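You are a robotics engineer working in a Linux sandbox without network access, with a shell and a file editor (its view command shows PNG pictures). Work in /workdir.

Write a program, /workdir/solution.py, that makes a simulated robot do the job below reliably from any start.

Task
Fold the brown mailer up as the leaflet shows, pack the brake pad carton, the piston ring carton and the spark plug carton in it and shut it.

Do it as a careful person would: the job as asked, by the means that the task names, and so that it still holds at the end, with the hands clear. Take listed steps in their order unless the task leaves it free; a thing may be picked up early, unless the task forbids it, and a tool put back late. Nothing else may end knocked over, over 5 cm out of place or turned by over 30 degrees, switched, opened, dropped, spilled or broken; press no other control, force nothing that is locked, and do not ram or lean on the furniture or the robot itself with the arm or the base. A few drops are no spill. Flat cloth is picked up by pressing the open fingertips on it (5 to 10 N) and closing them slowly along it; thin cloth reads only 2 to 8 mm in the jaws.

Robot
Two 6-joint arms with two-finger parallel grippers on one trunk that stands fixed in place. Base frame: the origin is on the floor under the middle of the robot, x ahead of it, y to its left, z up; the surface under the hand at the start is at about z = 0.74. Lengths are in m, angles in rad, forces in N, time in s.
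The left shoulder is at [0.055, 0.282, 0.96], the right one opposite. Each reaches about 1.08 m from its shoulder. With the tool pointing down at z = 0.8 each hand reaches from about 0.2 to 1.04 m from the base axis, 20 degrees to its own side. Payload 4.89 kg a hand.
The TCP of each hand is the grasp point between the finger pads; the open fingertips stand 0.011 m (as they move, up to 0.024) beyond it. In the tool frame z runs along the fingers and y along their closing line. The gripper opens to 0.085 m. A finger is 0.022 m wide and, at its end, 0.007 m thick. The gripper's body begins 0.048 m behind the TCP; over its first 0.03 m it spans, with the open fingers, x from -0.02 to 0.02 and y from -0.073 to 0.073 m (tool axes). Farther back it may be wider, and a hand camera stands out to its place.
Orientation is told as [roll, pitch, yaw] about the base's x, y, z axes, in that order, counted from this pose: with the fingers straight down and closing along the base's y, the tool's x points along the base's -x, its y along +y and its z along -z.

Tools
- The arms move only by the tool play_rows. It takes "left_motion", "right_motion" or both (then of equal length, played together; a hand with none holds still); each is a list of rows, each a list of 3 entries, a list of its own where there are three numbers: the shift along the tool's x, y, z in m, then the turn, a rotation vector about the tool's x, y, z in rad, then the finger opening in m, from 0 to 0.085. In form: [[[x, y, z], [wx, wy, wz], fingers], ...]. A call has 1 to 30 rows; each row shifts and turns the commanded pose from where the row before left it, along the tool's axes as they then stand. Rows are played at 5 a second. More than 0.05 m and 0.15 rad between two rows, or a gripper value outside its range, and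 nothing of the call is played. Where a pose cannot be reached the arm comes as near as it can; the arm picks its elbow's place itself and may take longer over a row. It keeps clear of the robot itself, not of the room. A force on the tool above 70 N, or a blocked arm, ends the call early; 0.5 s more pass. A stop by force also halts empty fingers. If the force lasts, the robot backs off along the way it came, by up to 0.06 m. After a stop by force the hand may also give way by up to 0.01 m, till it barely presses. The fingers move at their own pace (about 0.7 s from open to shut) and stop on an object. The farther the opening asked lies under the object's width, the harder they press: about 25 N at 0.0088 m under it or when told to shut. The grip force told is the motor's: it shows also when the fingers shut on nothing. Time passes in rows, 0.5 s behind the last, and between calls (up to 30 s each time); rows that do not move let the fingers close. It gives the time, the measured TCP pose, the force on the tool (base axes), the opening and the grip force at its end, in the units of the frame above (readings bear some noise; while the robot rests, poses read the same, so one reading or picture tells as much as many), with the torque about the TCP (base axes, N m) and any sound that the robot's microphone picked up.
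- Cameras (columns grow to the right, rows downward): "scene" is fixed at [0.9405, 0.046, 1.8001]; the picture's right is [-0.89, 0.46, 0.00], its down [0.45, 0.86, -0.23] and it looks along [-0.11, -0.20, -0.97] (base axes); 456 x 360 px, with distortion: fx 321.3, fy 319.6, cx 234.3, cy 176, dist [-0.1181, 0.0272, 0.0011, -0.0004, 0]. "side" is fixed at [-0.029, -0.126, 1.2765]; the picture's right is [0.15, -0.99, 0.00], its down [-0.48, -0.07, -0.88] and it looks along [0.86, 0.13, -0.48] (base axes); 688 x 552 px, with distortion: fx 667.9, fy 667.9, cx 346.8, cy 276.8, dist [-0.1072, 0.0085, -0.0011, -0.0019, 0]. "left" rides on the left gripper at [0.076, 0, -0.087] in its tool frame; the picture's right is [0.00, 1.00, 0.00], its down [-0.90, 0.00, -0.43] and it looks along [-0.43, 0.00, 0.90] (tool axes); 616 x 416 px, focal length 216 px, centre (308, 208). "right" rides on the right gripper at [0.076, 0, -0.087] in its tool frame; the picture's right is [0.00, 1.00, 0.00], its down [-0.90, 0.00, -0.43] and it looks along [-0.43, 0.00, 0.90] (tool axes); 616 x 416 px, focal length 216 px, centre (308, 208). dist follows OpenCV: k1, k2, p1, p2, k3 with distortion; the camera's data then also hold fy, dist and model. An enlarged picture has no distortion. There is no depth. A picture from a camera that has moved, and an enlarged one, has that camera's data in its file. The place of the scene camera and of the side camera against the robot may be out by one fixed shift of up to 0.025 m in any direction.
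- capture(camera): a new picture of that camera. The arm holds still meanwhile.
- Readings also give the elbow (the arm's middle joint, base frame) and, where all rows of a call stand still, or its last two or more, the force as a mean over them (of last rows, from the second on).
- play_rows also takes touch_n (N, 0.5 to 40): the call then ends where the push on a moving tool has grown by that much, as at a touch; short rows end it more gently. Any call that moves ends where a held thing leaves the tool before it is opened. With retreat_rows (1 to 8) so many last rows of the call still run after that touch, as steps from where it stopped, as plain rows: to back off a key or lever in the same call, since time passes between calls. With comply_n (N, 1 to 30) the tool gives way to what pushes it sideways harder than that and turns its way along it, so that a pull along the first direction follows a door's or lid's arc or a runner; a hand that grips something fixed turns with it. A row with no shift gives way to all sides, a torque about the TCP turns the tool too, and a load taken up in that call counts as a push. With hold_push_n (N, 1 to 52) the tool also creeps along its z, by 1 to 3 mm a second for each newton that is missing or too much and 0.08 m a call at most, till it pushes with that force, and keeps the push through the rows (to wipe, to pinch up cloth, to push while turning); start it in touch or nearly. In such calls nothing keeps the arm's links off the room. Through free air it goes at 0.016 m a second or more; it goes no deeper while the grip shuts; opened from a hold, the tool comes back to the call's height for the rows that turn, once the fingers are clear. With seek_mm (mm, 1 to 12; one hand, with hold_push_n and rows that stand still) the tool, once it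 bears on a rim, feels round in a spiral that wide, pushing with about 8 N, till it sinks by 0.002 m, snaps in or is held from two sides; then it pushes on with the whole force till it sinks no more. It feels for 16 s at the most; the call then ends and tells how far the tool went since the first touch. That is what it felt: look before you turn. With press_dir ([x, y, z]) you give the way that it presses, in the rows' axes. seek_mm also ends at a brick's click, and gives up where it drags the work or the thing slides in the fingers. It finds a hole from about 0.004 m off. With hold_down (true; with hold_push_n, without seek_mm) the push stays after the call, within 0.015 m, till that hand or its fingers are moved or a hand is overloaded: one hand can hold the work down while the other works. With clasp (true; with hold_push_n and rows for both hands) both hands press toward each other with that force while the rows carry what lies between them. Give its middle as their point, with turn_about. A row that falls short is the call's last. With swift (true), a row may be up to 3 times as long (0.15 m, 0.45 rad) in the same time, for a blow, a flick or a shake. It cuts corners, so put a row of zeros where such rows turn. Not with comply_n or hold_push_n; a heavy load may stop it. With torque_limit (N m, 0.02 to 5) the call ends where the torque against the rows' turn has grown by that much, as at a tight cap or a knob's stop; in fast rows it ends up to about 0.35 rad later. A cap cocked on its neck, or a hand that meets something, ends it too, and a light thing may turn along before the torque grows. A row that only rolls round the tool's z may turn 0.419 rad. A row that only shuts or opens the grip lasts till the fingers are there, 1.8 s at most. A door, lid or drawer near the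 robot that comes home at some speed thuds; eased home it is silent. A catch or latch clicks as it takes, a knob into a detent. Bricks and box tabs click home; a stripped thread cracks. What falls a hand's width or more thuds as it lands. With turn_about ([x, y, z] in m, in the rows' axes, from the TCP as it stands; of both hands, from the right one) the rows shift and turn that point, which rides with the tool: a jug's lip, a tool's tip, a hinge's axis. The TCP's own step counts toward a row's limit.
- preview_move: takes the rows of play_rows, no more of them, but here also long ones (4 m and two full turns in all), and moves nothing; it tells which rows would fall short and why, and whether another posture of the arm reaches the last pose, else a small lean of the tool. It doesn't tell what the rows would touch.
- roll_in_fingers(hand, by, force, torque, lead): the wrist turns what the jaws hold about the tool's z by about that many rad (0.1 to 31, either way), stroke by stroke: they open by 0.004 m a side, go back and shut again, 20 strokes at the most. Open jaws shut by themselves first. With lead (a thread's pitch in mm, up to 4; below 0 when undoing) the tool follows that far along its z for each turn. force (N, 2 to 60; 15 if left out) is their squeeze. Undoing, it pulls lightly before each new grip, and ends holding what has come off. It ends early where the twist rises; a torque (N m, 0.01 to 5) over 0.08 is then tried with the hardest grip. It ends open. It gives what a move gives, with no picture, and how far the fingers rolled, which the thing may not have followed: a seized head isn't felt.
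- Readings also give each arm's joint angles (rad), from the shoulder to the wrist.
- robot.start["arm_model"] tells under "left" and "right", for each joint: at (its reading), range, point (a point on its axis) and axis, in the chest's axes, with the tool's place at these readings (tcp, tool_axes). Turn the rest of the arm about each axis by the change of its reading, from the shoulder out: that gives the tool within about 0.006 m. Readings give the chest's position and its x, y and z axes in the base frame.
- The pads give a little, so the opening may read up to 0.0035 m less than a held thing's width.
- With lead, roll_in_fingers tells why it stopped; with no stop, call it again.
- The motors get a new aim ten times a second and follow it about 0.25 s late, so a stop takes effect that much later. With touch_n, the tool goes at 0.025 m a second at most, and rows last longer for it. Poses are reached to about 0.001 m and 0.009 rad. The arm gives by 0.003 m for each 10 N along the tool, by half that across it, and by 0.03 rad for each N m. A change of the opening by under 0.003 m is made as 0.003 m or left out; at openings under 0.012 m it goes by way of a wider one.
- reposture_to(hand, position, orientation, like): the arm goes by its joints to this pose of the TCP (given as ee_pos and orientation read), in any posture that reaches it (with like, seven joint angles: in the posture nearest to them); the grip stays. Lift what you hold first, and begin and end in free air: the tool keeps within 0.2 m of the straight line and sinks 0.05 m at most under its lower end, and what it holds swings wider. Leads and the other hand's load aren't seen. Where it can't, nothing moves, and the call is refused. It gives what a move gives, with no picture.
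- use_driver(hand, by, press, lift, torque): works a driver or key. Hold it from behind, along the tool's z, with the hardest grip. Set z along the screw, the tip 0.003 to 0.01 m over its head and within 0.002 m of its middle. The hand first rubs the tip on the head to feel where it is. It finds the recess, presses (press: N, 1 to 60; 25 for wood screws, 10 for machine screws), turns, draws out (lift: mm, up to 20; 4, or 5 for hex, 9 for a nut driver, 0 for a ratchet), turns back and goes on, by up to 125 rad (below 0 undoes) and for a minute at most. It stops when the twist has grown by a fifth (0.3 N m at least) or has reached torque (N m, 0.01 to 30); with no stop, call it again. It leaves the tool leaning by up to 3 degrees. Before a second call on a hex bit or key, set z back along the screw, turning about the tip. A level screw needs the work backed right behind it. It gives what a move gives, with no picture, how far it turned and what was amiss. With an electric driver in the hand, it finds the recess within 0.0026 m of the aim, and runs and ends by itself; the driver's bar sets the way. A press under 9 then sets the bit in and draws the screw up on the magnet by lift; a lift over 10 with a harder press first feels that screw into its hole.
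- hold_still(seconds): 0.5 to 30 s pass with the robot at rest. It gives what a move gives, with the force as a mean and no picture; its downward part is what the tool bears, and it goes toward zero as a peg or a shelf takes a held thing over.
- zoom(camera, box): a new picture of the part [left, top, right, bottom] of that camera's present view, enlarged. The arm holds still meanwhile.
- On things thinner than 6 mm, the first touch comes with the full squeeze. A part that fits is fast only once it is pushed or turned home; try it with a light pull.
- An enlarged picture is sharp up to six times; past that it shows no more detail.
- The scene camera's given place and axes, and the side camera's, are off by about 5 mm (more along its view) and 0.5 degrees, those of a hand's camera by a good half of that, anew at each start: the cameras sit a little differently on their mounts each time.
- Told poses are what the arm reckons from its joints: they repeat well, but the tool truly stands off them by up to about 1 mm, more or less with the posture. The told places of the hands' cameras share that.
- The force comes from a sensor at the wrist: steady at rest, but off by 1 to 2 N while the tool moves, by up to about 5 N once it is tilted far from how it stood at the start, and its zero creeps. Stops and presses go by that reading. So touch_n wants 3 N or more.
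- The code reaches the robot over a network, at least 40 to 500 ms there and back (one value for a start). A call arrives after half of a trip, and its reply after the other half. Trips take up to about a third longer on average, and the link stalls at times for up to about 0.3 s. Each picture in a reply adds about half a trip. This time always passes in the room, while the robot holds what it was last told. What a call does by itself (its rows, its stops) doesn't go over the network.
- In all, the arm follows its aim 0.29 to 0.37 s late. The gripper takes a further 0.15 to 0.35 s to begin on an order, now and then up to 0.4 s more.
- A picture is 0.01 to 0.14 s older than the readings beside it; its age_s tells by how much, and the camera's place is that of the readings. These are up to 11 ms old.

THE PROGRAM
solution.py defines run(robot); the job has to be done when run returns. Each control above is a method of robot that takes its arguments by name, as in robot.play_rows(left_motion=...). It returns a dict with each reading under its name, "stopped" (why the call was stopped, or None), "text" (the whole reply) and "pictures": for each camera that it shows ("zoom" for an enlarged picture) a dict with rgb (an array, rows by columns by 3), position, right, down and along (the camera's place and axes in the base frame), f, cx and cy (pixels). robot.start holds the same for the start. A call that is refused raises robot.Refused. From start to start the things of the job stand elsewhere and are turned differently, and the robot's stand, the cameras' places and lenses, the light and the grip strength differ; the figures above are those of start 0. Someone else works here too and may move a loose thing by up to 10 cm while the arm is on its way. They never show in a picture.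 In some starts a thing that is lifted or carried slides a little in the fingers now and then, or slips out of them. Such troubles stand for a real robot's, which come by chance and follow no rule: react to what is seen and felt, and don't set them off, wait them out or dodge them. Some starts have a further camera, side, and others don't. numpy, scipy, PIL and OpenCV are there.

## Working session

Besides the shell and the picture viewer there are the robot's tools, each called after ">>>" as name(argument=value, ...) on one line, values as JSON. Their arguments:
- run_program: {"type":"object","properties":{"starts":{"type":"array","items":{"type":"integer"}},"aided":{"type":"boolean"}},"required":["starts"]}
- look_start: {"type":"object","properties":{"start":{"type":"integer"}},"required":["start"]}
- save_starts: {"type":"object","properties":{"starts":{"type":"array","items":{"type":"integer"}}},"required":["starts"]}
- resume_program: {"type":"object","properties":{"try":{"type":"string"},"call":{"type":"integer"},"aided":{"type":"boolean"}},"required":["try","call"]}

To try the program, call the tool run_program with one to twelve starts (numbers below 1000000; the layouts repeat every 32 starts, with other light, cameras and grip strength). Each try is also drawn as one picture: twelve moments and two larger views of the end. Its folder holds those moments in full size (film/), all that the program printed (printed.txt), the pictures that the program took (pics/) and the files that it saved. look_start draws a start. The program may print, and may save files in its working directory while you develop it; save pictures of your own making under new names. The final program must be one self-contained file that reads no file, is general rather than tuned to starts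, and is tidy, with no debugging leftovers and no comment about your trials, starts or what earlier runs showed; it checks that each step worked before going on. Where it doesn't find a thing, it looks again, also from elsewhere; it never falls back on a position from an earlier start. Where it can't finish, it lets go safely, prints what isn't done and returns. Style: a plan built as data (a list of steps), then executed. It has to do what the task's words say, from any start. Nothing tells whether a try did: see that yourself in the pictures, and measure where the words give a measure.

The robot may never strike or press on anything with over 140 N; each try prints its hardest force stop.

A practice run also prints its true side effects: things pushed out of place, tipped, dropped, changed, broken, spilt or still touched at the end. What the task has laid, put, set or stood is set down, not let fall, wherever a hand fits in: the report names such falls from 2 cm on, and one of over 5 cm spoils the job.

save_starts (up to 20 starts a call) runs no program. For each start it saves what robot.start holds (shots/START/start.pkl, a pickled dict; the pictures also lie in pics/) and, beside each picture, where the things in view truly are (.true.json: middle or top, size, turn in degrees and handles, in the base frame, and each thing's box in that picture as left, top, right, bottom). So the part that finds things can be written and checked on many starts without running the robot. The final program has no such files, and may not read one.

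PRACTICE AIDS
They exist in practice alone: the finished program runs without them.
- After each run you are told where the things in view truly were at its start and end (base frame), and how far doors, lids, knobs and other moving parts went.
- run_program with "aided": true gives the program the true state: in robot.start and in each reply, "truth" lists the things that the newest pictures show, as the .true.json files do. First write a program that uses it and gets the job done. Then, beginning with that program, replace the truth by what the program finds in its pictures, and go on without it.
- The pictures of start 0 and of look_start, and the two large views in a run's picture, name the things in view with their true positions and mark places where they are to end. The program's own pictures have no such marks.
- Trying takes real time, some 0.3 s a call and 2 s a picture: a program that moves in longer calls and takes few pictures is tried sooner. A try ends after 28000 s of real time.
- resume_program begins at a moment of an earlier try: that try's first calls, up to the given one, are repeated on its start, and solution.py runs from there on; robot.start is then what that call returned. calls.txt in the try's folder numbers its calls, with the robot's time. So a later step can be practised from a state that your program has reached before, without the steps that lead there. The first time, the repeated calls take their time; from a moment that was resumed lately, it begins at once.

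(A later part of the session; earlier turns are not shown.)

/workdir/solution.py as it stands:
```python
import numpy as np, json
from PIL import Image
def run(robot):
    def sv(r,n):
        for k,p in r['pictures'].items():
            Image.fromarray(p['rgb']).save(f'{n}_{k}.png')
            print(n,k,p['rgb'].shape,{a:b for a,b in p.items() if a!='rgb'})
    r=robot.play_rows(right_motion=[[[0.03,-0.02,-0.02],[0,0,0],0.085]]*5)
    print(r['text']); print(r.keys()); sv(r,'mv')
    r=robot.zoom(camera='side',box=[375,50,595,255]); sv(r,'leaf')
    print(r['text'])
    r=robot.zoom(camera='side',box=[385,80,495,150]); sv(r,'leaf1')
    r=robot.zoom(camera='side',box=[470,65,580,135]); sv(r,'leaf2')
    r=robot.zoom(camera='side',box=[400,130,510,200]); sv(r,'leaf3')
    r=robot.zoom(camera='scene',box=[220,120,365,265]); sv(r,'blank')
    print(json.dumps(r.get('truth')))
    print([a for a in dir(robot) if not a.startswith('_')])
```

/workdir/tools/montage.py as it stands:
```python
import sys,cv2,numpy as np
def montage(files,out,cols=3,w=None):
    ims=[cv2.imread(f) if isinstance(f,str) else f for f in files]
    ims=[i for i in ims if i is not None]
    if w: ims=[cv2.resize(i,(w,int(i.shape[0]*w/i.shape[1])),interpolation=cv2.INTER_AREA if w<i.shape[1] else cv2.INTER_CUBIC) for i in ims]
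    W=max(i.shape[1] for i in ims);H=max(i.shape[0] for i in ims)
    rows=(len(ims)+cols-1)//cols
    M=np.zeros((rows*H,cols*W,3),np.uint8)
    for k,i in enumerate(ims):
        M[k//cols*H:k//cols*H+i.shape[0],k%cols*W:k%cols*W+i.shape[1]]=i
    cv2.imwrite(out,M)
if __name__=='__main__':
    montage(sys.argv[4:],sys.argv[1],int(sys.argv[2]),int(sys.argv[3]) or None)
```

>>> run_program(starts=[0], aided=true)

```text
start 0: the program ran to its end; ended at 4 s after 6 calls; force stops 0; side effects: none; picture: runs/003_start0/film.png
truly, at the start (base frame, m): brown mailer middle [0.65, -0.071, 0.741], turned -64.0 degrees; brake pad carton middle [0.593, 0.181, 0.751], turned 7.0 degrees; brown mailer inside top [0.653, -0.07, 0.743], turned -64.0 degrees; piston ring carton middle [0.832, 0.18, 0.749], turned -100.0 degrees; spark plug carton middle [0.953, -0.205, 0.752], turned 57.0 degrees; brown mailer right inner wall middle [0.729, -0.237, 0.741], turned to 0.0 degrees (shut 90.0, open 0.0); brown mailer right wall top middle [0.716, -0.211, 0.741], turned to 0.0 degrees (shut 90.0, open 0.0); brown mailer right outer wall middle [0.704, -0.184, 0.741], turned to -0.0 degrees (shut 90.0, open 0.0); brown mailer right front ear middle [0.626, -0.217, 0.741], turned to -0.0 degrees (shut 90.0, open 0.0); brown mailer left inner wall middle [0.57, 0.095, 0.741], turned to 0.0 degrees (shut 90.0, open 0.0); brown mailer right back ear middle [0.778, -0.144, 0.741], turned to 0.0 degrees (shut 90.0, open 0.0); brown mailer left back ear middle [0.673, 0.074, 0.741], turned to 0.0 degrees (shut 90.0, open 0.0); brown mailer left wall top middle [0.583, 0.068, 0.741], turned to 0.0 degrees (shut 90.0, open 0.0); brown mailer left lid wing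 middle [0.758, 0.098, 0.741], turned to 0.0 degrees (shut 90.0, open 0.0); brown mailer left outer wall middle [0.596, 0.041, 0.741], turned to -0.0 degrees (shut 90.0, open 0.0); brown mailer front wall middle [0.573, -0.108, 0.741], turned to 0.0 degrees (shut 90.0, open 0.0)
truly, at the end (base frame, m): brown mailer middle [0.65, -0.071, 0.741], turned -64.0 degrees; brake pad carton middle [0.593, 0.181, 0.751], turned 7.0 degrees; brown mailer inside top [0.653, -0.07, 0.743], turned -64.0 degrees; piston ring carton middle [0.832, 0.18, 0.749], turned -100.0 degrees; spark plug carton middle [0.953, -0.205, 0.752], turned 57.0 degrees; brown mailer left inner wall middle [0.57, 0.095, 0.741], turned to 0.0 degrees (shut 90.0, open 0.0); brown mailer left back ear middle [0.673, 0.074, 0.741], turned to 0.0 degrees (shut 90.0, open 0.0); brown mailer left wall top middle [0.583, 0.068, 0.741], turned to 0.0 degrees (shut 90.0, open 0.0); brown mailer left lid wing middle [0.758, 0.098, 0.741], turned to 0.0 degrees (shut 90.0, open 0.0); brown mailer left outer wall middle [0.596, 0.041, 0.741], turned to -0.0 degrees (shut 90.0, open 0.0); brown mailer left front ear middle [0.521, 0.001, 0.741], turned to -0.0 degrees (shut 90.0, open 0.0); brown mailer lid middle [0.802, 0.002, 0.741], turned to -0.0 degrees (shut 90.0, open 0.0); brown mailer back wall middle [0.727, -0.034, 0.741], turned to -0.0 degrees (shut 90.0, open 0.0); brown mailer right front ear middle [0.626, -0.217, 0.741], turned to -0.0 degrees (shut 90.0, open 0.0); brown mailer tuck flap middle [0.875, 0.037, 0.741], turned to -0.0 degrees (shut 90.0, open 0.0); brown mailer right inner wall middle [0.729, -0.237, 0.741], turned to 0.0 degrees (shut 90.0, open 0.0)
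truly, parts that move: brown mailer right inner wall turns from 90 (shut) to 0 (open) degrees: 0 at the start, 0 to 0 on the way, 0 at the end; brown mailer right wall top turns from 90 (shut) to 0 (open) degrees: 0 at the start, 0 to 0 on the way, 0 at the end; brown mailer right outer wall turns from 90 (shut) to 0 (open) degrees: -0 at the start, -0 to -0 on the way, -0 at the end; brown mailer right front ear turns from 90 (shut) to 0 (open) degrees: -0 at the start, -0 to -0 on the way, -0 at the end; brown mailer left inner wall turns from 90 (shut) to 0 (open) degrees: 0 at the start, 0 to 0 on the way, 0 at the end; brown mailer right back ear turns from 90 (shut) to 0 (open) degrees: 0 at the start, 0 to 0 on the way, 0 at the end; brown mailer left back ear turns from 90 (shut) to 0 (open) degrees: 0 at the start, 0 to 0 on the way, 0 at the end; brown mailer left wall top turns from 90 (shut) to 0 (open) degrees: 0 at the start, 0 to 0 on the way, 0 at the end
.758]}, {"name": "spark plug carton", "centre": [0.953, -0.205, 0.752], "size": [0.088, 0.024, 0.024], "yaw": 57.0, "tilt": 0, "foot_top_z": [0.74, 0.764]}, {"name": "brown mailer left inner wall", "centre": [0.57, 0.095, 0.741], "handles": [[0.562, 0.111, 0.741]], "moves": "turns", "axis": [0.9, 0.43, 0.0], "pivot": [0.581, 0.071, 0.741], "now": 0.0, "shut_open": [90.0, 0.0]}, {"name": "brown mailer left back ear", "centre": [0.673, 0.074, 0.741], "handles": [[0.661, 0.091, 0.741]], "moves": "turns", "axis": [0.9, 0.43, 0.0], "pivot": [0.686, 0.052, 0.741], "now": 0.0, "shut_open": [90.0, 0.0]}, {"name": "brown mailer left wall top", "centre": [0.583, 0.068, 0.741], "moves": "turns", "axis": [0.9, 0.43, 0.0], "pivot": [0.584, 0.065, 0.741], "now": 0.0, "shut_open": [90.0, 0.0]}, {"name": "brown mailer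 left lid wing", "centre": [0.758, 0.098, 0.741], "handles": [[0.762, 0.119, 0.741]], "moves": "turns", "axis": [0.9, 0.43, 0.0], "pivot": [0.763, 0.08, 0.741], "now": 0.0, "shut_open": [90.0, 0.0]}, {"name": "brown mailer left outer wall", "centre": [0.596, 0.041, 0.741], "moves": "turns", "axis": [0.9, 0.43, 0.0], "pivot": [0.607, 0.017, 0.741], "now": -0.0, "shut_open": [90.0, 0.0]}, {"name": "brown mailer left front ear", "centre": [0.521, 0.001, 0.741], "handles": [[0.516, 0.022, 0.741]], "moves": "turns", "axis": [0.9, 0.43, 0.0], "pivot": [0.531, -0.023, 0.741], "now": -0.0, "shut_open": [90.0, 0.0]}, {"name": "brown mailer lid", "centre": [0.802, 0.002, 0.741], "moves": "turns", "axis": [0.43, -0.9, 0.0], "pivot": [0.751, -0.023, 0.741], "now": -0.0, "shut_open": [90.0, 0.0]}, {"name": "brown mailer back wall", "centre": [0.727, -0.034, 0.741], "moves": "turns", "axis": [0.43, -0.9, 0.0], "pivot": [0.703, -0.046, 0.741], "now": -0.0, "shut_open": [90.0, 0.0]}, {"name": "brown mailer right front ear", "centre": [0.626, -0.217, 0.741], "handles": [[0.638, -0.234, 0.741]], "moves": "turns", "axis": [-0.9, -0.43, 0.0], "pivot": [0.613, -0.194, 0.741], "now": -0.0, "shut_open": [90.0, 0.0]}, {"name": "brown mailer tuck flap", "centre": [0.875, 0.037, 0.741], "handles": [[0.888, 0.043, 0.741]], "moves": "turns", "axis": [0.43, -0.9, 0.0], "pivot": [0.854, 0.027, 0.741], "now": -0.0, "shut_open": [90.0, 0.0]}, {"name": "brown mailer right inner wall", "centre": [0.729, -0.237, 0.741], "handles": [[0.737, -0.254, 0.741]], "moves": "turns", "axis": [-0.9, -0.43, 0.0], "pivot": [0.718, -0.214, 0.741], "now": 0.0, "shut_open": [90.0, 0.0]}]
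['Refused', 'start']
```

```bash
cd /workdir && ls -R runs/003_start0 | head -70; head -c 3500 runs/003_start0/printed.txt; cat runs/003_start0/calls.txt; python3 tools/montage.py tmp/m.png 2 950 runs/003_start0/leaf{,1,2,3}_zoom.png
```

```text
runs/003_start0:
blank_zoom.png
calls.txt
film
film.png
leaf1_zoom.png
leaf2_zoom.png
leaf3_zoom.png
leaf_zoom.png
pics
printed.txt
solution.py

runs/003_start0/film:
00_0s.png
01_0s.png
02_0s.png
03_0s.png
04_0s.png
05_0s.png
06_4s.png
07_4s.png
08_4s.png
09_4s.png
10_4s.png
11_4s.png

runs/003_start0/pics:
000_left.json
000_left.png
000_right.json
000_right.png
000_scene.json
000_scene.png
000_side.json
000_side.png
002_zoom.json
002_zoom.png
003_zoom.json
003_zoom.png
004_zoom.json
004_zoom.png
005_zoom.json
005_zoom.png
006_zoom.json
006_zoom.png
time: 1.7
left_ee_pos: [0.6343, 0.2654, 0.9772]
left_orientation: [0.0, 0.0, 0.0]
left_contact_force: [-0.2, 0.2, -0.8]
left_ft_torque: [-0.03, -0.03, -0.01]
left_finger_gap: 0.0852
left_finger_force: 0.1
left_joint angles: [0.035, 0.279, 0.0, 1.682, 1.962, 1.571, 0.035]
left_elbow: [0.177, 0.4092, 1.369]
right_ee_pos: [0.5559, -0.3953, 1.0936]
right_orientation: [0.002, -0.003, -0.002]
right_contact_force: [-0.3, 0.1, -0.9]
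right_ft_torque: [-0.01, -0.04, -0.01]
right_finger_gap: 0.0852
right_finger_force: 0.0
right_joint angles: [-0.223, -0.026, 0.0, 1.724, 1.7, 1.569, -0.223]
right_elbow: [0.05, -0.411, 1.3849]
right joints allow a turn about the tool's z of: [3.142, -2.793]
chest position: [-0.0, -0.0002, 0.96]
chest axes: [[1.0, -0.0001, 0.0], [0.0001, 1.0, 0.0001], [0.0, -0.0001, 1.0]]
dict_keys(['stopped', 'text', 'time', 'left_ee_pos', 'left_orientation', 'left_contact_force', 'left_ft_torque', 'left_finger_gap', 'left_finger_force', 'left_joint angles', 'left_elbow', 'right_ee_pos', 'right_orientation', 'right_contact_force', 'right_ft_torque', 'right_finger_gap', 'right_finger_force', 'right_joint angles', 'right_elbow', "right joints allow a turn about the tool's z of", 'chest position', 'chest axes', 'truth', 'pictures'])
leaf zoom (548, 688, 3) {'position': array([-0.029 , -0.126 ,  1.2765]), 'right': array([ 0.1531, -0.9882,  0.    ]), 'down': array([-0.4779, -0.074 , -0.8753]), 'along': array([ 0.865 ,  0.134 , -0.4836]), 'f': 1729.7, 'cx': -24.1, 'cy': 604.2, 'age_s': 0.063}
2.59 times; it has an f, cx and cy of its own
leaf1 zoom (548, 688, 3) {'position': array([-0.029 , -0.126 ,  1.2765]), 'right': array([ 0.1531, -0.9882,  0.    ]), 'down': array([-0.4779, -0.074 , -0.8753]), 'along': array([ 0.865 ,  0.134 , -0.4836]), 'f': 4092.9, 'cx': -235.4, 'cy': 1276.0, 'age_s': 0.045}
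leaf2 zoom (548, 688, 3) {'position': array([-0.029 , -0.126 ,  1.2765]), 'right': array([ 0.1531, -0.9882,  0.    ]), 'down': array([-0.4779, -0.074 , -0.8753]), 'along': array([ 0.865 ,  0.134 , -0.4836]), 'f': 3989.6, 'cx': -743.3, 'cy': 1349.2, 'age_s': 0.053}
leaf3 zoom (548, 688, 3) {'position': array([-0.029 , -0.126 ,  1.2765]), 'right': array([ 0.1531, -0.9882,  0.    ]), 'down': array([-0.4779, -0.074 , -0.8753]), 'along': array([ 0.865 ,  0.134 , -0.4836]), 'f': 4102.3, 'cx': -327.9, 'cy': 966.3, 'age_s': 0.081}
blank zoom (360, 456, 3) {'position': array([0.9405, 0.046 , 1.8001]), 'right': array([-0.8869,  0.462 ,  0.    ]), 'down': array([ 0.4498,  0.8635, -0.2279]), 'along': array([-0.1053, -0.2022, -0.9737]), 'f': 772.0, 'cx': 83.7, 'cy': 138.6, 'age_s': 0.069}
[{"name": "brown mailer", "centre": [0.65, -0.071, 0.741], "size": [0.196, 0.118, 0.003], "yaw": -64.0, "tilt": 0, "foot_top_z": [0.74, 0.743]}, {"name": "brake pad carton", "centre": [0.593, 0.181, 0.751], "size": [0.084, 0.052, 0.022], "yaw": 7.0, "tilt": 0, "foot_top_z": [0.74, 0.762]}, {"name": "brown mailer inside", "top": [0.653, -0.07, 0.743], "size": [0.152, 0.091], "yaw": -64.0}, {"name": "piston ring carton", "centre": [0.832, 0.18, 0.749], "size": [0.056, 0.056, 0.018], "yaw": -100.0, "tilt": 0, "foot_top_z": [0.74, 0.758]}, {"name": "spark plug carton", "centre": [0.953, -0.205, 0.752], "size": [0.088, 0.024, 0.024], "yaw": 57.0, "tilt": 0, "foot_top_z": [0.74, 0.764]}, {"name": "brown mailer left inner wall", "centre": [0.57, 0.095, 0.741], "handles": [[0.562, 0.111, 0.741]], "moves": "turns", "axis": [0.9, 0.43, 0.0], "pivot": [0.581, 0.071, 0.741], "now": 0.01 1.7 s play_rows
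2 1.8 s zoom
3 2.2 s zoom
4 2.5 s zoom
5 2.9 s zoom
6 3.5 s zoom
```

View /workdir/tmp/m.png

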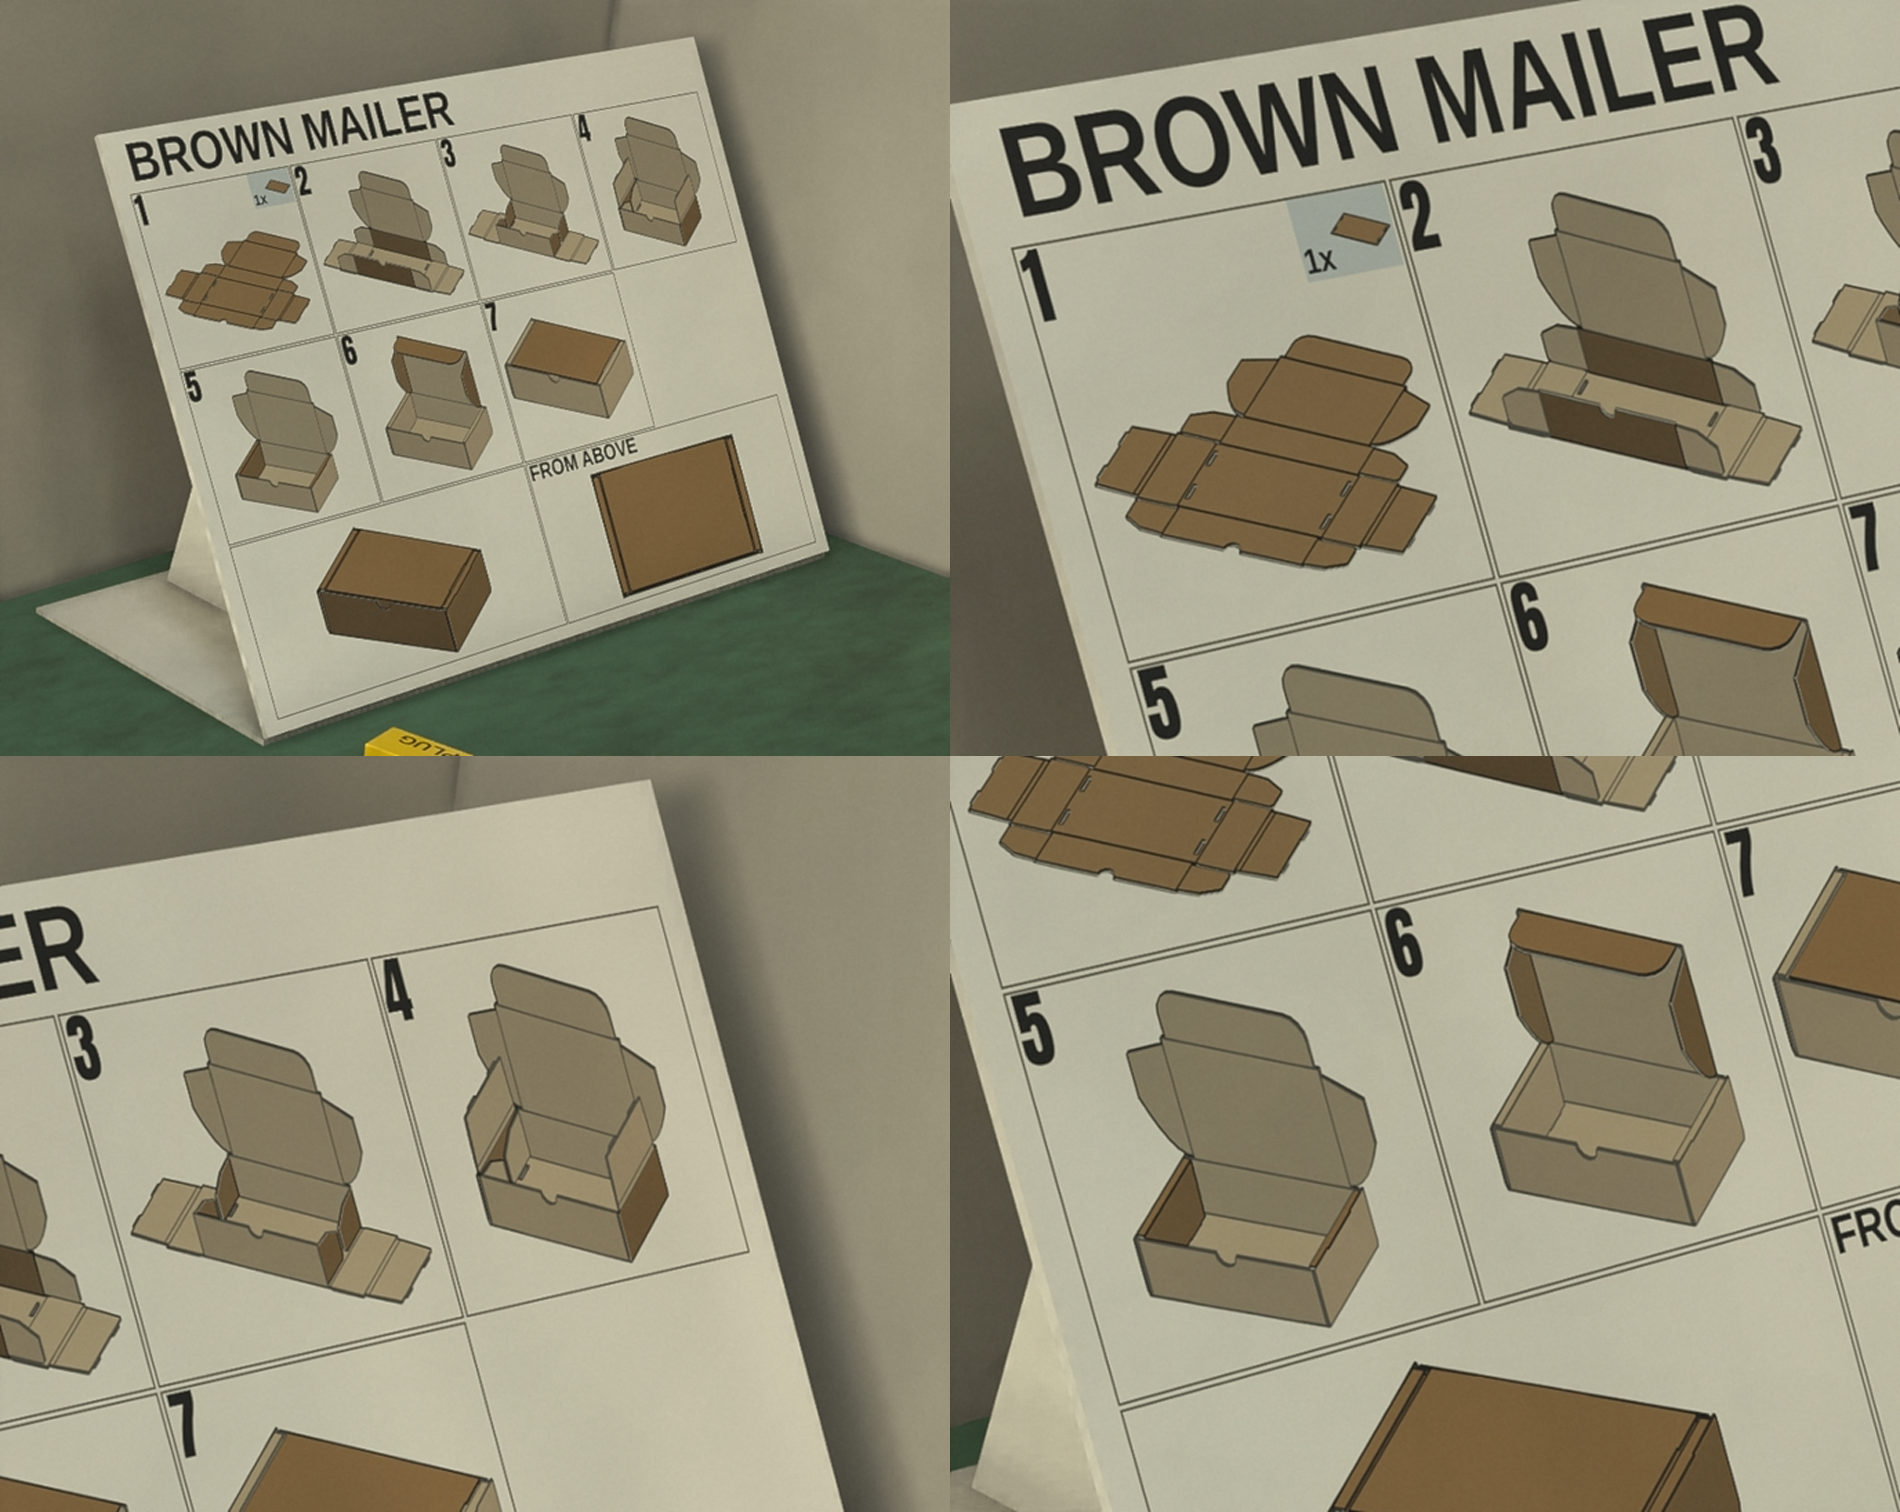

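```bash
cd /workdir && python3 - <<'E'
import json,glob,pickle,numpy as np
np.set_printoptions(precision=1,suppress=True)
acc={}
for s in range(32):
    T={}
    for f in glob.glob(f'shots/{s}/pics/*.true.json'):
        for t in json.load(open(f))['things']: T[t['name']]=t
    d=pickle.load(open(f'shots/{s}/start.pkl','rb'))
    m=T['brown mailer'];c=np.array(m['centre']);a=np.radians(m['yaw'])
    R=np.array([[np.cos(a),-np.sin(a),0],[np.sin(a),np.cos(a),0],[0,0,1]])
    print(s,m['centre'],m['yaw'],m['size'],list(d['pictures']),[ (R.T@(np.array(T[n]['centre'])-c))[:2]*1000 for n in ['brake pad carton','piston ring carton','spark plug carton']], T['spark plug carton']['centre'])
    for n,t in T.items():
        if 'pivot' in t:
            acc.setdefault(n,[]).append(np.r_[(R.T@(np.array(t['centre'])-c))[:2],(R.T@(np.array(t['pivot'])-c))[:2],(R.T@np.array(t['axis']))[:2]/1000,(R.T@(np.array(t.get('handles',[c])[0])-c))[:2]]*1000)
for n in sorted(acc): print(n,len(acc[n]),np.mean(acc[n],0))
E
python3 tools/montage.py tmp/m.png 6 330 shots/{0..31}/pics/000_scene.png
```

```text
0 [0.65, -0.071, 0.741] -64.0 [0.196, 0.118, 0.003] ['scene', 'right', 'left', 'side'] [array([-251.5,   59.2]), array([-145.8,  273.6]), array([253.3, 213.6])] [0.953, -0.205, 0.752]
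1 [0.68, -0.186, 0.741] -33.0 [0.196, 0.118, 0.003] ['scene', 'right', 'left', 'side'] [array([-247.7,  249.3]), array([-32.2, 341.6]), array([357.3,  24.5])] [0.993, -0.36, 0.752]
2 [0.774, -0.047, 0.741] 58.0 [0.196, 0.118, 0.003] ['scene', 'right', 'left', 'side'] [array([220.9, 171.1]), array([117.1, 356.1]), array([-106.2, -281. ])] [0.956, -0.286, 0.752]
3 [0.778, -0.164, 0.741] -24.0 [0.196, 0.118, 0.003] ['scene', 'right', 'left', 'side'] [array([-305.8,  148.4]), array([-103.8,  341.3]), array([ 226.4, -152.1])] [0.923, -0.395, 0.752]
4 [0.633, -0.188, 0.741] -47.0 [0.196, 0.118, 0.003] ['scene', 'right', 'left', 'side'] [array([-320.4,   77.3]), array([-150.,  304.]), array([208.2, 117.6])] [0.861, -0.26, 0.752]
5 [0.751, 0.013, 0.741] -20.0 [0.196, 0.118, 0.003] ['scene', 'right', 'left', 'side'] [array([-309.7,    0.1]), array([-227.5,  186.4]), array([ 235.5, -258. ])] [0.884, -0.31, 0.752]
6 [0.726, -0.133, 0.741] 170.0 [0.196, 0.118, 0.003] ['scene', 'right', 'left', 'side'] [array([  24.5, -311.5]), array([ 195.1, -133.1]), array([-250.6,  211.7])] [0.936, -0.385, 0.752]
7 [0.699, -0.082, 0.741] -72.0 [0.196, 0.118, 0.003] ['scene', 'right', 'left', 'side'] [array([-261.2,   -4.5]), array([-215.2, -144.6]), array([356. , 137.7])] [0.94, -0.378, 0.752]
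8 [0.772, -0.046, 0.741] -52.0 [0.196, 0.118, 0.003] ['scene', 'right', 'left', 'side'] [array([-236.9, -142.4]), array([-239.7,  130.2]), array([395.8, -32.6])] [0.99, -0.378, 0.752]
9 [0.774, -0.083, 0.741] -23.0 [0.196, 0.118, 0.003] ['scene', 'right', 'left', 'side'] [array([-338.7,  137.6]), array([-221.7,  261.2]), array([ 234.1, -119. ])] [0.943, -0.284, 0.752]
10 [0.708, -0.182, 0.741] -38.0 [0.196, 0.118, 0.003] ['scene', 'right', 'left', 'side'] [array([-200.4,  323.1]), array([-178.3,  207.1]), array([224.9, 108.5])] [0.952, -0.235, 0.752]
11 [0.661, -0.164, 0.741] -64.0 [0.196, 0.118, 0.003] ['scene', 'right', 'left', 'side'] [array([-291.1,   -3.8]), array([-261.8, -123.8]), array([301.4,  52.2])] [0.84, -0.412, 0.752]
12 [0.7, -0.034, 0.741] -51.0 [0.196, 0.118, 0.003] ['scene', 'right', 'left', 'side'] [array([-257.7,  185.5]), array([-264. ,   69.7]), array([375.9,  49.5])] [0.975, -0.295, 0.752]
13 [0.77, -0.047, 0.741] -45.0 [0.196, 0.118, 0.003] ['scene', 'right', 'left', 'side'] [array([-304.8,    7.8]), array([-222. ,  175.4]), array([346.5, -77.8])] [0.96, -0.347, 0.752]
14 [0.743, -0.12, 0.741] -25.0 [0.196, 0.118, 0.003] ['scene', 'right', 'left', 'side'] [array([-236.3,  177.8]), array([-165.2,  243. ]), array([ 286.3, -117. ])] [0.953, -0.347, 0.752]
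15 [0.763, -0.059, 0.741] -29.0 [0.196, 0.118, 0.003] ['scene', 'right', 'left', 'side'] [array([-212.7,  191.9]), array([-345. ,   51.1]), array([ 250.8, -118.3])] [0.925, -0.284, 0.752]
16 [0.701, -0.097, 0.741] -33.0 [0.196, 0.118, 0.003] ['scene', 'right', 'left', 'side'] [array([-209.1,  186.1]), array([-218.4,  292.2]), array([320.3, -71. ])] [0.931, -0.331, 0.752]
17 [0.723, -0.031, 0.741] -60.0 [0.196, 0.118, 0.003] ['scene', 'right', 'left', 'side'] [array([-276.8,  -13.4]), array([-239.,  108.]), array([412.1, 103.8])] [1.019, -0.336, 0.752]
18 [0.706, 0.006, 0.741] -63.0 [0.196, 0.118, 0.003] ['scene', 'right', 'left', 'side'] [array([-231.8,   95.7]), array([-166.9, -188.8]), array([333.3, -39.7])] [0.822, -0.309, 0.752]
19 [0.636, -0.119, 0.741] -60.0 [0.196, 0.118, 0.003] ['scene', 'right', 'left', 'side'] [array([-219.2,  170.4]), array([-282.6,   46.5]), array([246.1, 106.2])] [0.851, -0.279, 0.752]
20 [0.694, -0.12, 0.741] -107.0 [0.196, 0.118, 0.003] ['scene', 'right', 'left', 'side'] [array([-216.9, -159.4]), array([-144.4, -246. ]), array([128.4, 404.2])] [1.043, -0.361, 0.752]
21 [0.704, -0.081, 0.741] -171.0 [0.196, 0.118, 0.003] ['scene', 'right', 'left', 'side'] [array([  55.5, -199.1]), array([-110.7, -194.1]), array([-225.5,  232.1])] [0.963, -0.275, 0.752]
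22 [0.679, -0.148, 0.741] -27.0 [0.196, 0.118, 0.003] ['scene', 'right', 'left', 'side'] [array([-274. ,   92.7]), array([-164.6,  241.6]), array([335.5, -72.6])] [0.945, -0.365, 0.752]
23 [0.818, -0.208, 0.741] -10.0 [0.196, 0.118, 0.003] ['scene', 'right', 'left', 'side'] [array([-278.8,  297.1]), array([-145.2,  339.9]), array([ 187.7, -172. ])] [0.973, -0.41, 0.752]
24 [0.814, -0.081, 0.741] 83.0 [0.196, 0.118, 0.003] ['scene', 'right', 'left', 'side'] [array([161.6, 341.2]), array([312.7, 169.4]), array([-207.4, -140.3])] [0.928, -0.304, 0.752]
25 [0.729, -0.165, 0.741] -81.0 [0.196, 0.118, 0.003] ['scene', 'right', 'left', 'side'] [array([-225.2, -143.5]), array([-340.6,   -2.7]), array([256.6, 162.9])] [0.93, -0.393, 0.752]
26 [0.694, -0.233, 0.741] -43.0 [0.196, 0.118, 0.003] ['scene', 'right', 'left', 'side'] [array([-193.,  207.]), array([-248.,   90.]), array([203.2, 144.3])] [0.941, -0.266, 0.752]
27 [0.742, 0.002, 0.741] -161.0 [0.196, 0.118, 0.003] ['scene', 'right', 'left', 'side'] [array([ 157.7, -137.9]), array([-106.3, -201.3]), array([-125.4,  492.7])] [1.021, -0.423, 0.752]
28 [0.785, -0.027, 0.741] 84.0 [0.196, 0.118, 0.003] ['scene', 'right', 'left', 'side'] [array([145.2, 273.7]), array([241.1, 222.4]), array([-146.8, -172.3])] [0.941, -0.191, 0.752]
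29 [0.733, -0.147, 0.741] -60.0 [0.196, 0.118, 0.003] ['scene', 'right', 'left', 'side'] [array([-311.7,  -79.9]), array([-202.7,  169. ]), array([257.3,  91.6])] [0.941, -0.324, 0.752]
30 [0.77, -0.094, 0.742] -52.0 [0.196, 0.118, 0.003] ['scene', 'right', 'left', 'side'] [array([-383.6,  113.2]), array([-216.2,  264.1]), array([268.7, 114.9])] [1.026, -0.235, 0.752]
31 [0.673, -0.134, 0.741] -46.0 [0.196, 0.118, 0.003] ['scene', 'right', 'left', 'side'] [array([-370. ,  -73.6]), array([-195.6,  145.8]), array([233.7, 102.4])] [0.909, -0.231, 0.752]
brown mailer back wall 16 [ 0.1 85.5 -0.  58.9  1.  -0.   0.   0. ]
brown mailer front wall 26 [  0.  -85.4  -0.1 -59.1  -1.   -0.    0.    0. ]
brown mailer left back ear 29 [-120.8   84.1  -94.9   86.2    0.     1.  -141.9   80.2]
brown mailer left front ear 27 [-120.8  -84.4  -94.9  -86.3    0.     1.  -142.   -80.4]
brown mailer left inner wall 28 [-184.2   -0.  -158.1    0.     0.     1.  -202.3   -0.1]
brown mailer left lid wing 27 [-106.4  170.9  -87.   167.7    0.     1.  -123.   183.8]
brown mailer left outer wall 28 [-125.    -0.   -98.3   -0.     0.     1.     0.     0. ]
brown mailer left wall top 28 [-154.9   -0.  -151.3   -0.1    0.     1.     0.     0. ]
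brown mailer lid 20 [ -0.2 169.4  -0.3 112.    1.    0.    0.    0. ]
brown mailer right back ear 11 [120.9  84.1  94.8  86.1  -0.   -1.  141.8  80.1]
brown mailer right front ear 26 [120.8 -84.3  94.9 -86.3  -0.   -1.  141.9 -80.4]
brown mailer right inner wall 18 [184.1  -0.2 158.1  -0.2  -0.   -1.  202.4  -0.3]
brown mailer right lid wing 7 [105.9 171.2  86.6 167.8  -0.   -1.  122.7 184.1]
brown mailer right outer wall 22 [125.   -0.1  98.4  -0.1   0.   -1.    0.    0. ]
brown mailer right wall top 19 [154.9  -0.1 151.3  -0.1   0.   -1.    0.    0. ]
brown mailer tuck flap 17 [ -0.3 249.6  -0.3 226.4   1.   -0.   -0.1 264.7]
```

View /workdir/tmp/m.png

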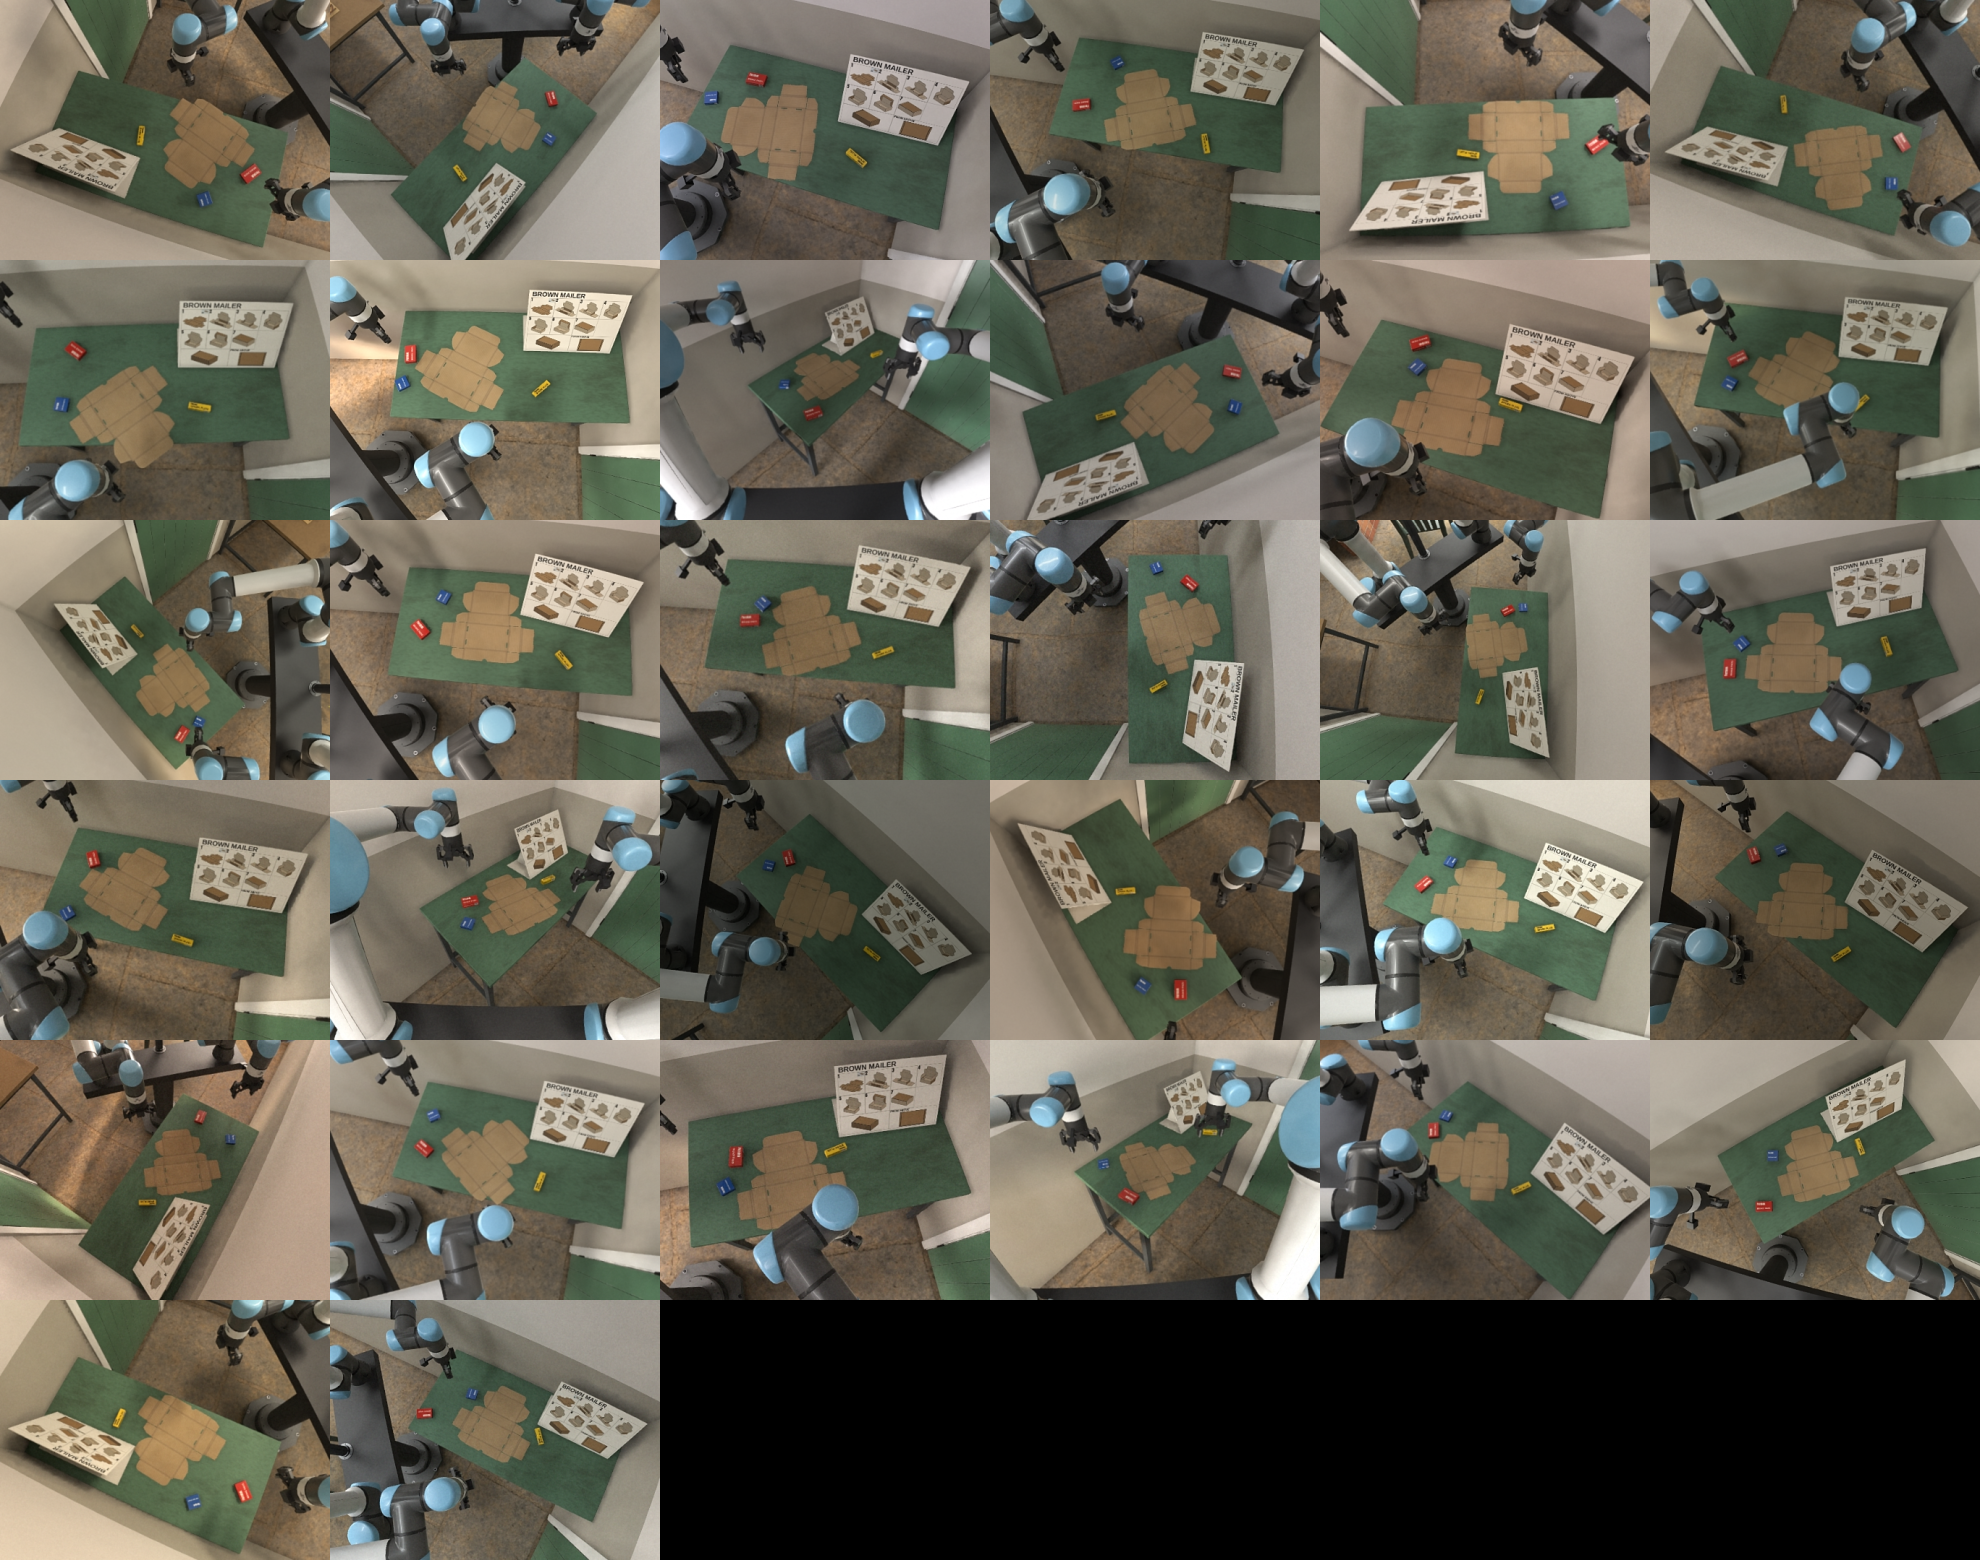

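```bash
cd /workdir && mkdir -p dev && cat > dev/lib.py <<'E'
import numpy as np, json, cv2, pickle
from scipy.spatial.transform import Rotation as Rot
np.set_printoptions(precision=1, suppress=True, linewidth=200)
R0=np.diag([-1.,1,-1])
H=('left','right')
def rz(a): return Rot.from_euler('z',a,degrees=True).as_matrix()
def rv(ax,a): return Rot.from_rotvec(np.array(ax,float)/np.linalg.norm(ax)*np.radians(a)).as_matrix()
def unit(v): v=np.array(v,float); return v/np.linalg.norm(v)
def tipoff(g):
    return float(np.interp(g,[0,10,20,30,40,50,60,70,80,85],[24.3,24.2,23.7,22.9,21.7,20.1,18.1,15.7,12.7,11]))
def ori(xaz,lean_az=0,lean=0):
    """tool x (camera side) toward azimuth xaz, then body leaned toward lean_az"""
    R=rz(xaz-180)@R0
    return rv([-np.sin(np.radians(lean_az)),np.cos(np.radians(lean_az)),0],lean)@R
SHORT={'front wall':'F','back wall':'B','lid':'Lid','tuck flap':'T','left front ear':'LFE','right front ear':'RFE','left back ear':'LBE','right back ear':'RBE',
 'left outer wall':'LO','left wall top':'LT','left inner wall':'LI','right outer wall':'RO','right wall top':'RT','right inner wall':'RI','left lid wing':'LW','right lid wing':'RW'}
class Rig:
    def __init__(s,robot):
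        s.r=robot; s.last=robot.start; s.cmd={}; s.g={}
        s.T={}
        for h in H:
            s.cmd[h]=s.meas(h); s.g[h]=min(85,s.last[h+'_finger_gap']*1000)
            if s.g[h]<5: s.g[h]=0
        s.o=np.zeros(3); s.M=np.eye(3); s.n=0
        s.upd(s.last)
    def upd(s,r):
        s.fresh={t['name'].replace('brown mailer ',''):t for t in r.get('truth',[])}
        s.T.update(s.fresh)
    def frame_truth(s):
        m=s.T['brown mailer']; s.o=np.array(m['centre'])*1000; s.o[2]=740; s.M=rz(m['yaw'])
    def frame(s,x,y,yaw): s.o=np.array([x,y,740.]); s.M=rz(yaw)
    def meas(s,h):
        return np.array(s.last[h+'_ee_pos'])*1000, Rot.from_euler('xyz',s.last[h+'_orientation']).as_matrix()@R0
    def tip(s,h,cmd=False):
        p,R=s.cmd[h] if cmd else s.meas(h)
        g=s.g[h] if cmd else s.last[h+'_finger_gap']*1000
        return s.M.T@(p+R[:,2]*tipoff(g)-s.o), s.M.T@R
    def force(s,h): return s.M.T@np.array(s.last[h+'_contact_force'])
    def go(s,left=None,right=None,v=40,w=8,quiet=False,**kw):
        """waypoints (tip, R, gap) in the mailer frame; None keeps"""
        W={h:(x if isinstance(x,list) else [x]) for h,x in zip(H,(left,right)) if x is not None}
        n=max(len(x) for x in W.values())
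        seq={h:[] for h in W}
        cur={h:s.tip(h,True)+(s.g[h],) for h in W}
        for i in range(n):
            nxt={}; k=1
            for h in W:
                q=W[h][i] if i<len(W[h]) and W[h][i] is not None else (None,)*3
                q=tuple(q)+(None,)*(3-len(q))
                nxt[h]=tuple(c if a is None else (np.array(a,float) if j<2 else a) for j,(a,c) in enumerate(zip(q,cur[h])))
                ang=np.degrees(Rot.from_matrix(cur[h][1].T@nxt[h][1]).magnitude())
                k=max(k,int(np.ceil(np.linalg.norm(nxt[h][0]-cur[h][0])/v-1e-6)),int(np.ceil(ang/w-1e-6)))
            for h in W:
                a,b=cur[h],nxt[h]; r=Rot.from_matrix(a[1].T@b[1]).as_rotvec()
                for j in range(1,k+1):
                    t=j/k; R=s.M@a[1]@Rot.from_rotvec(r*t).as_matrix()
                    seq[h].append((s.o+s.M@(a[0]+(b[0]-a[0])*t)-R[:,2]*tipoff(b[2]),R,b[2]))
            cur=nxt
        N=len(next(iter(seq.values())))
        for i in range(0,N,30):
            args={}
            for h in W:
                p,R=s.cmd[h]; rows=[]
                for q,Q,g in seq[h][i:i+30]:
                    rows.append([list(R.T@(q-p)/1000),list(Rot.from_matrix(R.T@Q).as_rotvec()),float(g)/1000]); p,R=q,Q
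                s.cmd[h]=(p,R); s.g[h]=g; args[h+'_motion']=rows
            s.last=r=s.r.play_rows(**args,**kw); s.n+=1; s.upd(r)
            extra=[l for l in r['text'].split('\n') if not any(l.startswith(x) for x in('time','left_','right_','chest','left joints','right joints'))]
            if extra: print('   >>',extra)
            if r['stopped'] or 'hold_push_n' in kw or 'comply_n' in kw:
                for h in W: s.cmd[h]=s.meas(h)
            if r['stopped']: break
        if not quiet: s.say(W)
        return r
    def say(s,W=H):
        print(f"#{s.n} t{s.last['time']}",*[f"{h[0].upper()} {s.tip(h)[0]} e{s.tip(h)[0]-s.tip(h,True)[0]} F{s.force(h)} g{s.last[h+'_finger_gap']*1000:.1f}" for h in W],'|',s.angles())
    def angles(s):
        o=' '.join(f"{SHORT[n]}={s.fresh[n]['now']:.0f}" for n in SHORT if n in s.fresh and abs(s.fresh[n]['now'])>=1)
        if 'brown mailer' in s.fresh:
            m=s.fresh['brown mailer']; d=s.M.T@(np.array(m['centre'])*1000-s.o)
            o+=f" @({d[0]:.0f},{d[1]:.0f},{d[2]:.0f}) {m['yaw']:.0f} tilt{m['tilt']}"
        return o
    def pic(s,cam,name,box=None):
        r=s.r.zoom(camera=cam,box=[int(b) for b in box]) if box is not None else s.r.capture(camera=cam)
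        s.n+=1; s.upd(r); p=list(r['pictures'].values())[0]
        cv2.imwrite(name+'.png',p['rgb'][:,:,::-1]); pickle.dump(p,open(name+'.pkl','wb')); return p
    def look(s,cam,name,at=(0,30,40),rad=200):
        c=CAMS[cam]; d=(s.o+s.M@np.array(at,float))/1000-c['position']; z=d@c['along']
        u,v=c['cx']+c['f']*(d@c['right'])/z,c['cy']+c['f']*(d@c['down'])/z; k=c['f']*rad/1000/z
        Hh,Ww=c['shape']
        p=s.pic(cam,name,[max(0,u-k),max(0,v-k*.78),min(Ww,u+k),min(Hh,v+k*.78)]); print('  pic',name,s.angles()); return p
E
cat > tools/mk.py <<'E'
import sys,pickle
st=sys.argv[2] if len(sys.argv)>2 else '0'
d=pickle.load(open(f'/workdir/shots/{st}/start.pkl','rb'))
C={k:{**{a:(b.tolist() if hasattr(b,'tolist') else b) for a,b in p.items() if a!='rgb'},'shape':p['rgb'].shape[:2]} for k,p in d['pictures'].items() if k in('scene','side')}
open('/workdir/solution.py','w').write(open('/workdir/dev/lib.py').read()+f'\nCAMS={C!r}\n'+open(sys.argv[1]).read())
E
cat > dev/e1.py <<'E'
def run(robot):
    g=Rig(robot); g.frame_truth()
    # camera straight down over several spots
    for i,(x,y) in enumerate([(0,70),(-110,-20),(-60,180)]):
        R=ori(-90,90,25.5); hgt=300 if i==0 else 190
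        tip=np.array([x,y,hgt])-R@np.array([76,0,-87-11])
        g.go(left=(tip,R,85))
        g.pic('left',f'top{i}')
        g.pic('left',f'topz{i}',[108,70,508,340])
    # gripper shape, seen by the side camera
    g.frame(500,-50,0)
    for i,(az,gap) in enumerate([(8,0),(8,85),(8,40),(98,0)]):
        g.go(left=([0,0,170],ori(az+180,8,20),gap)); g.go(left=[(None,)]*3)
        g.look('side',f'grip{i}',(20,0,260),150)
        print(g.last['left_ee_pos'],g.last['left_orientation'])
E
python3 tools/mk.py dev/e1.py 0
```

```text
(no output)
```

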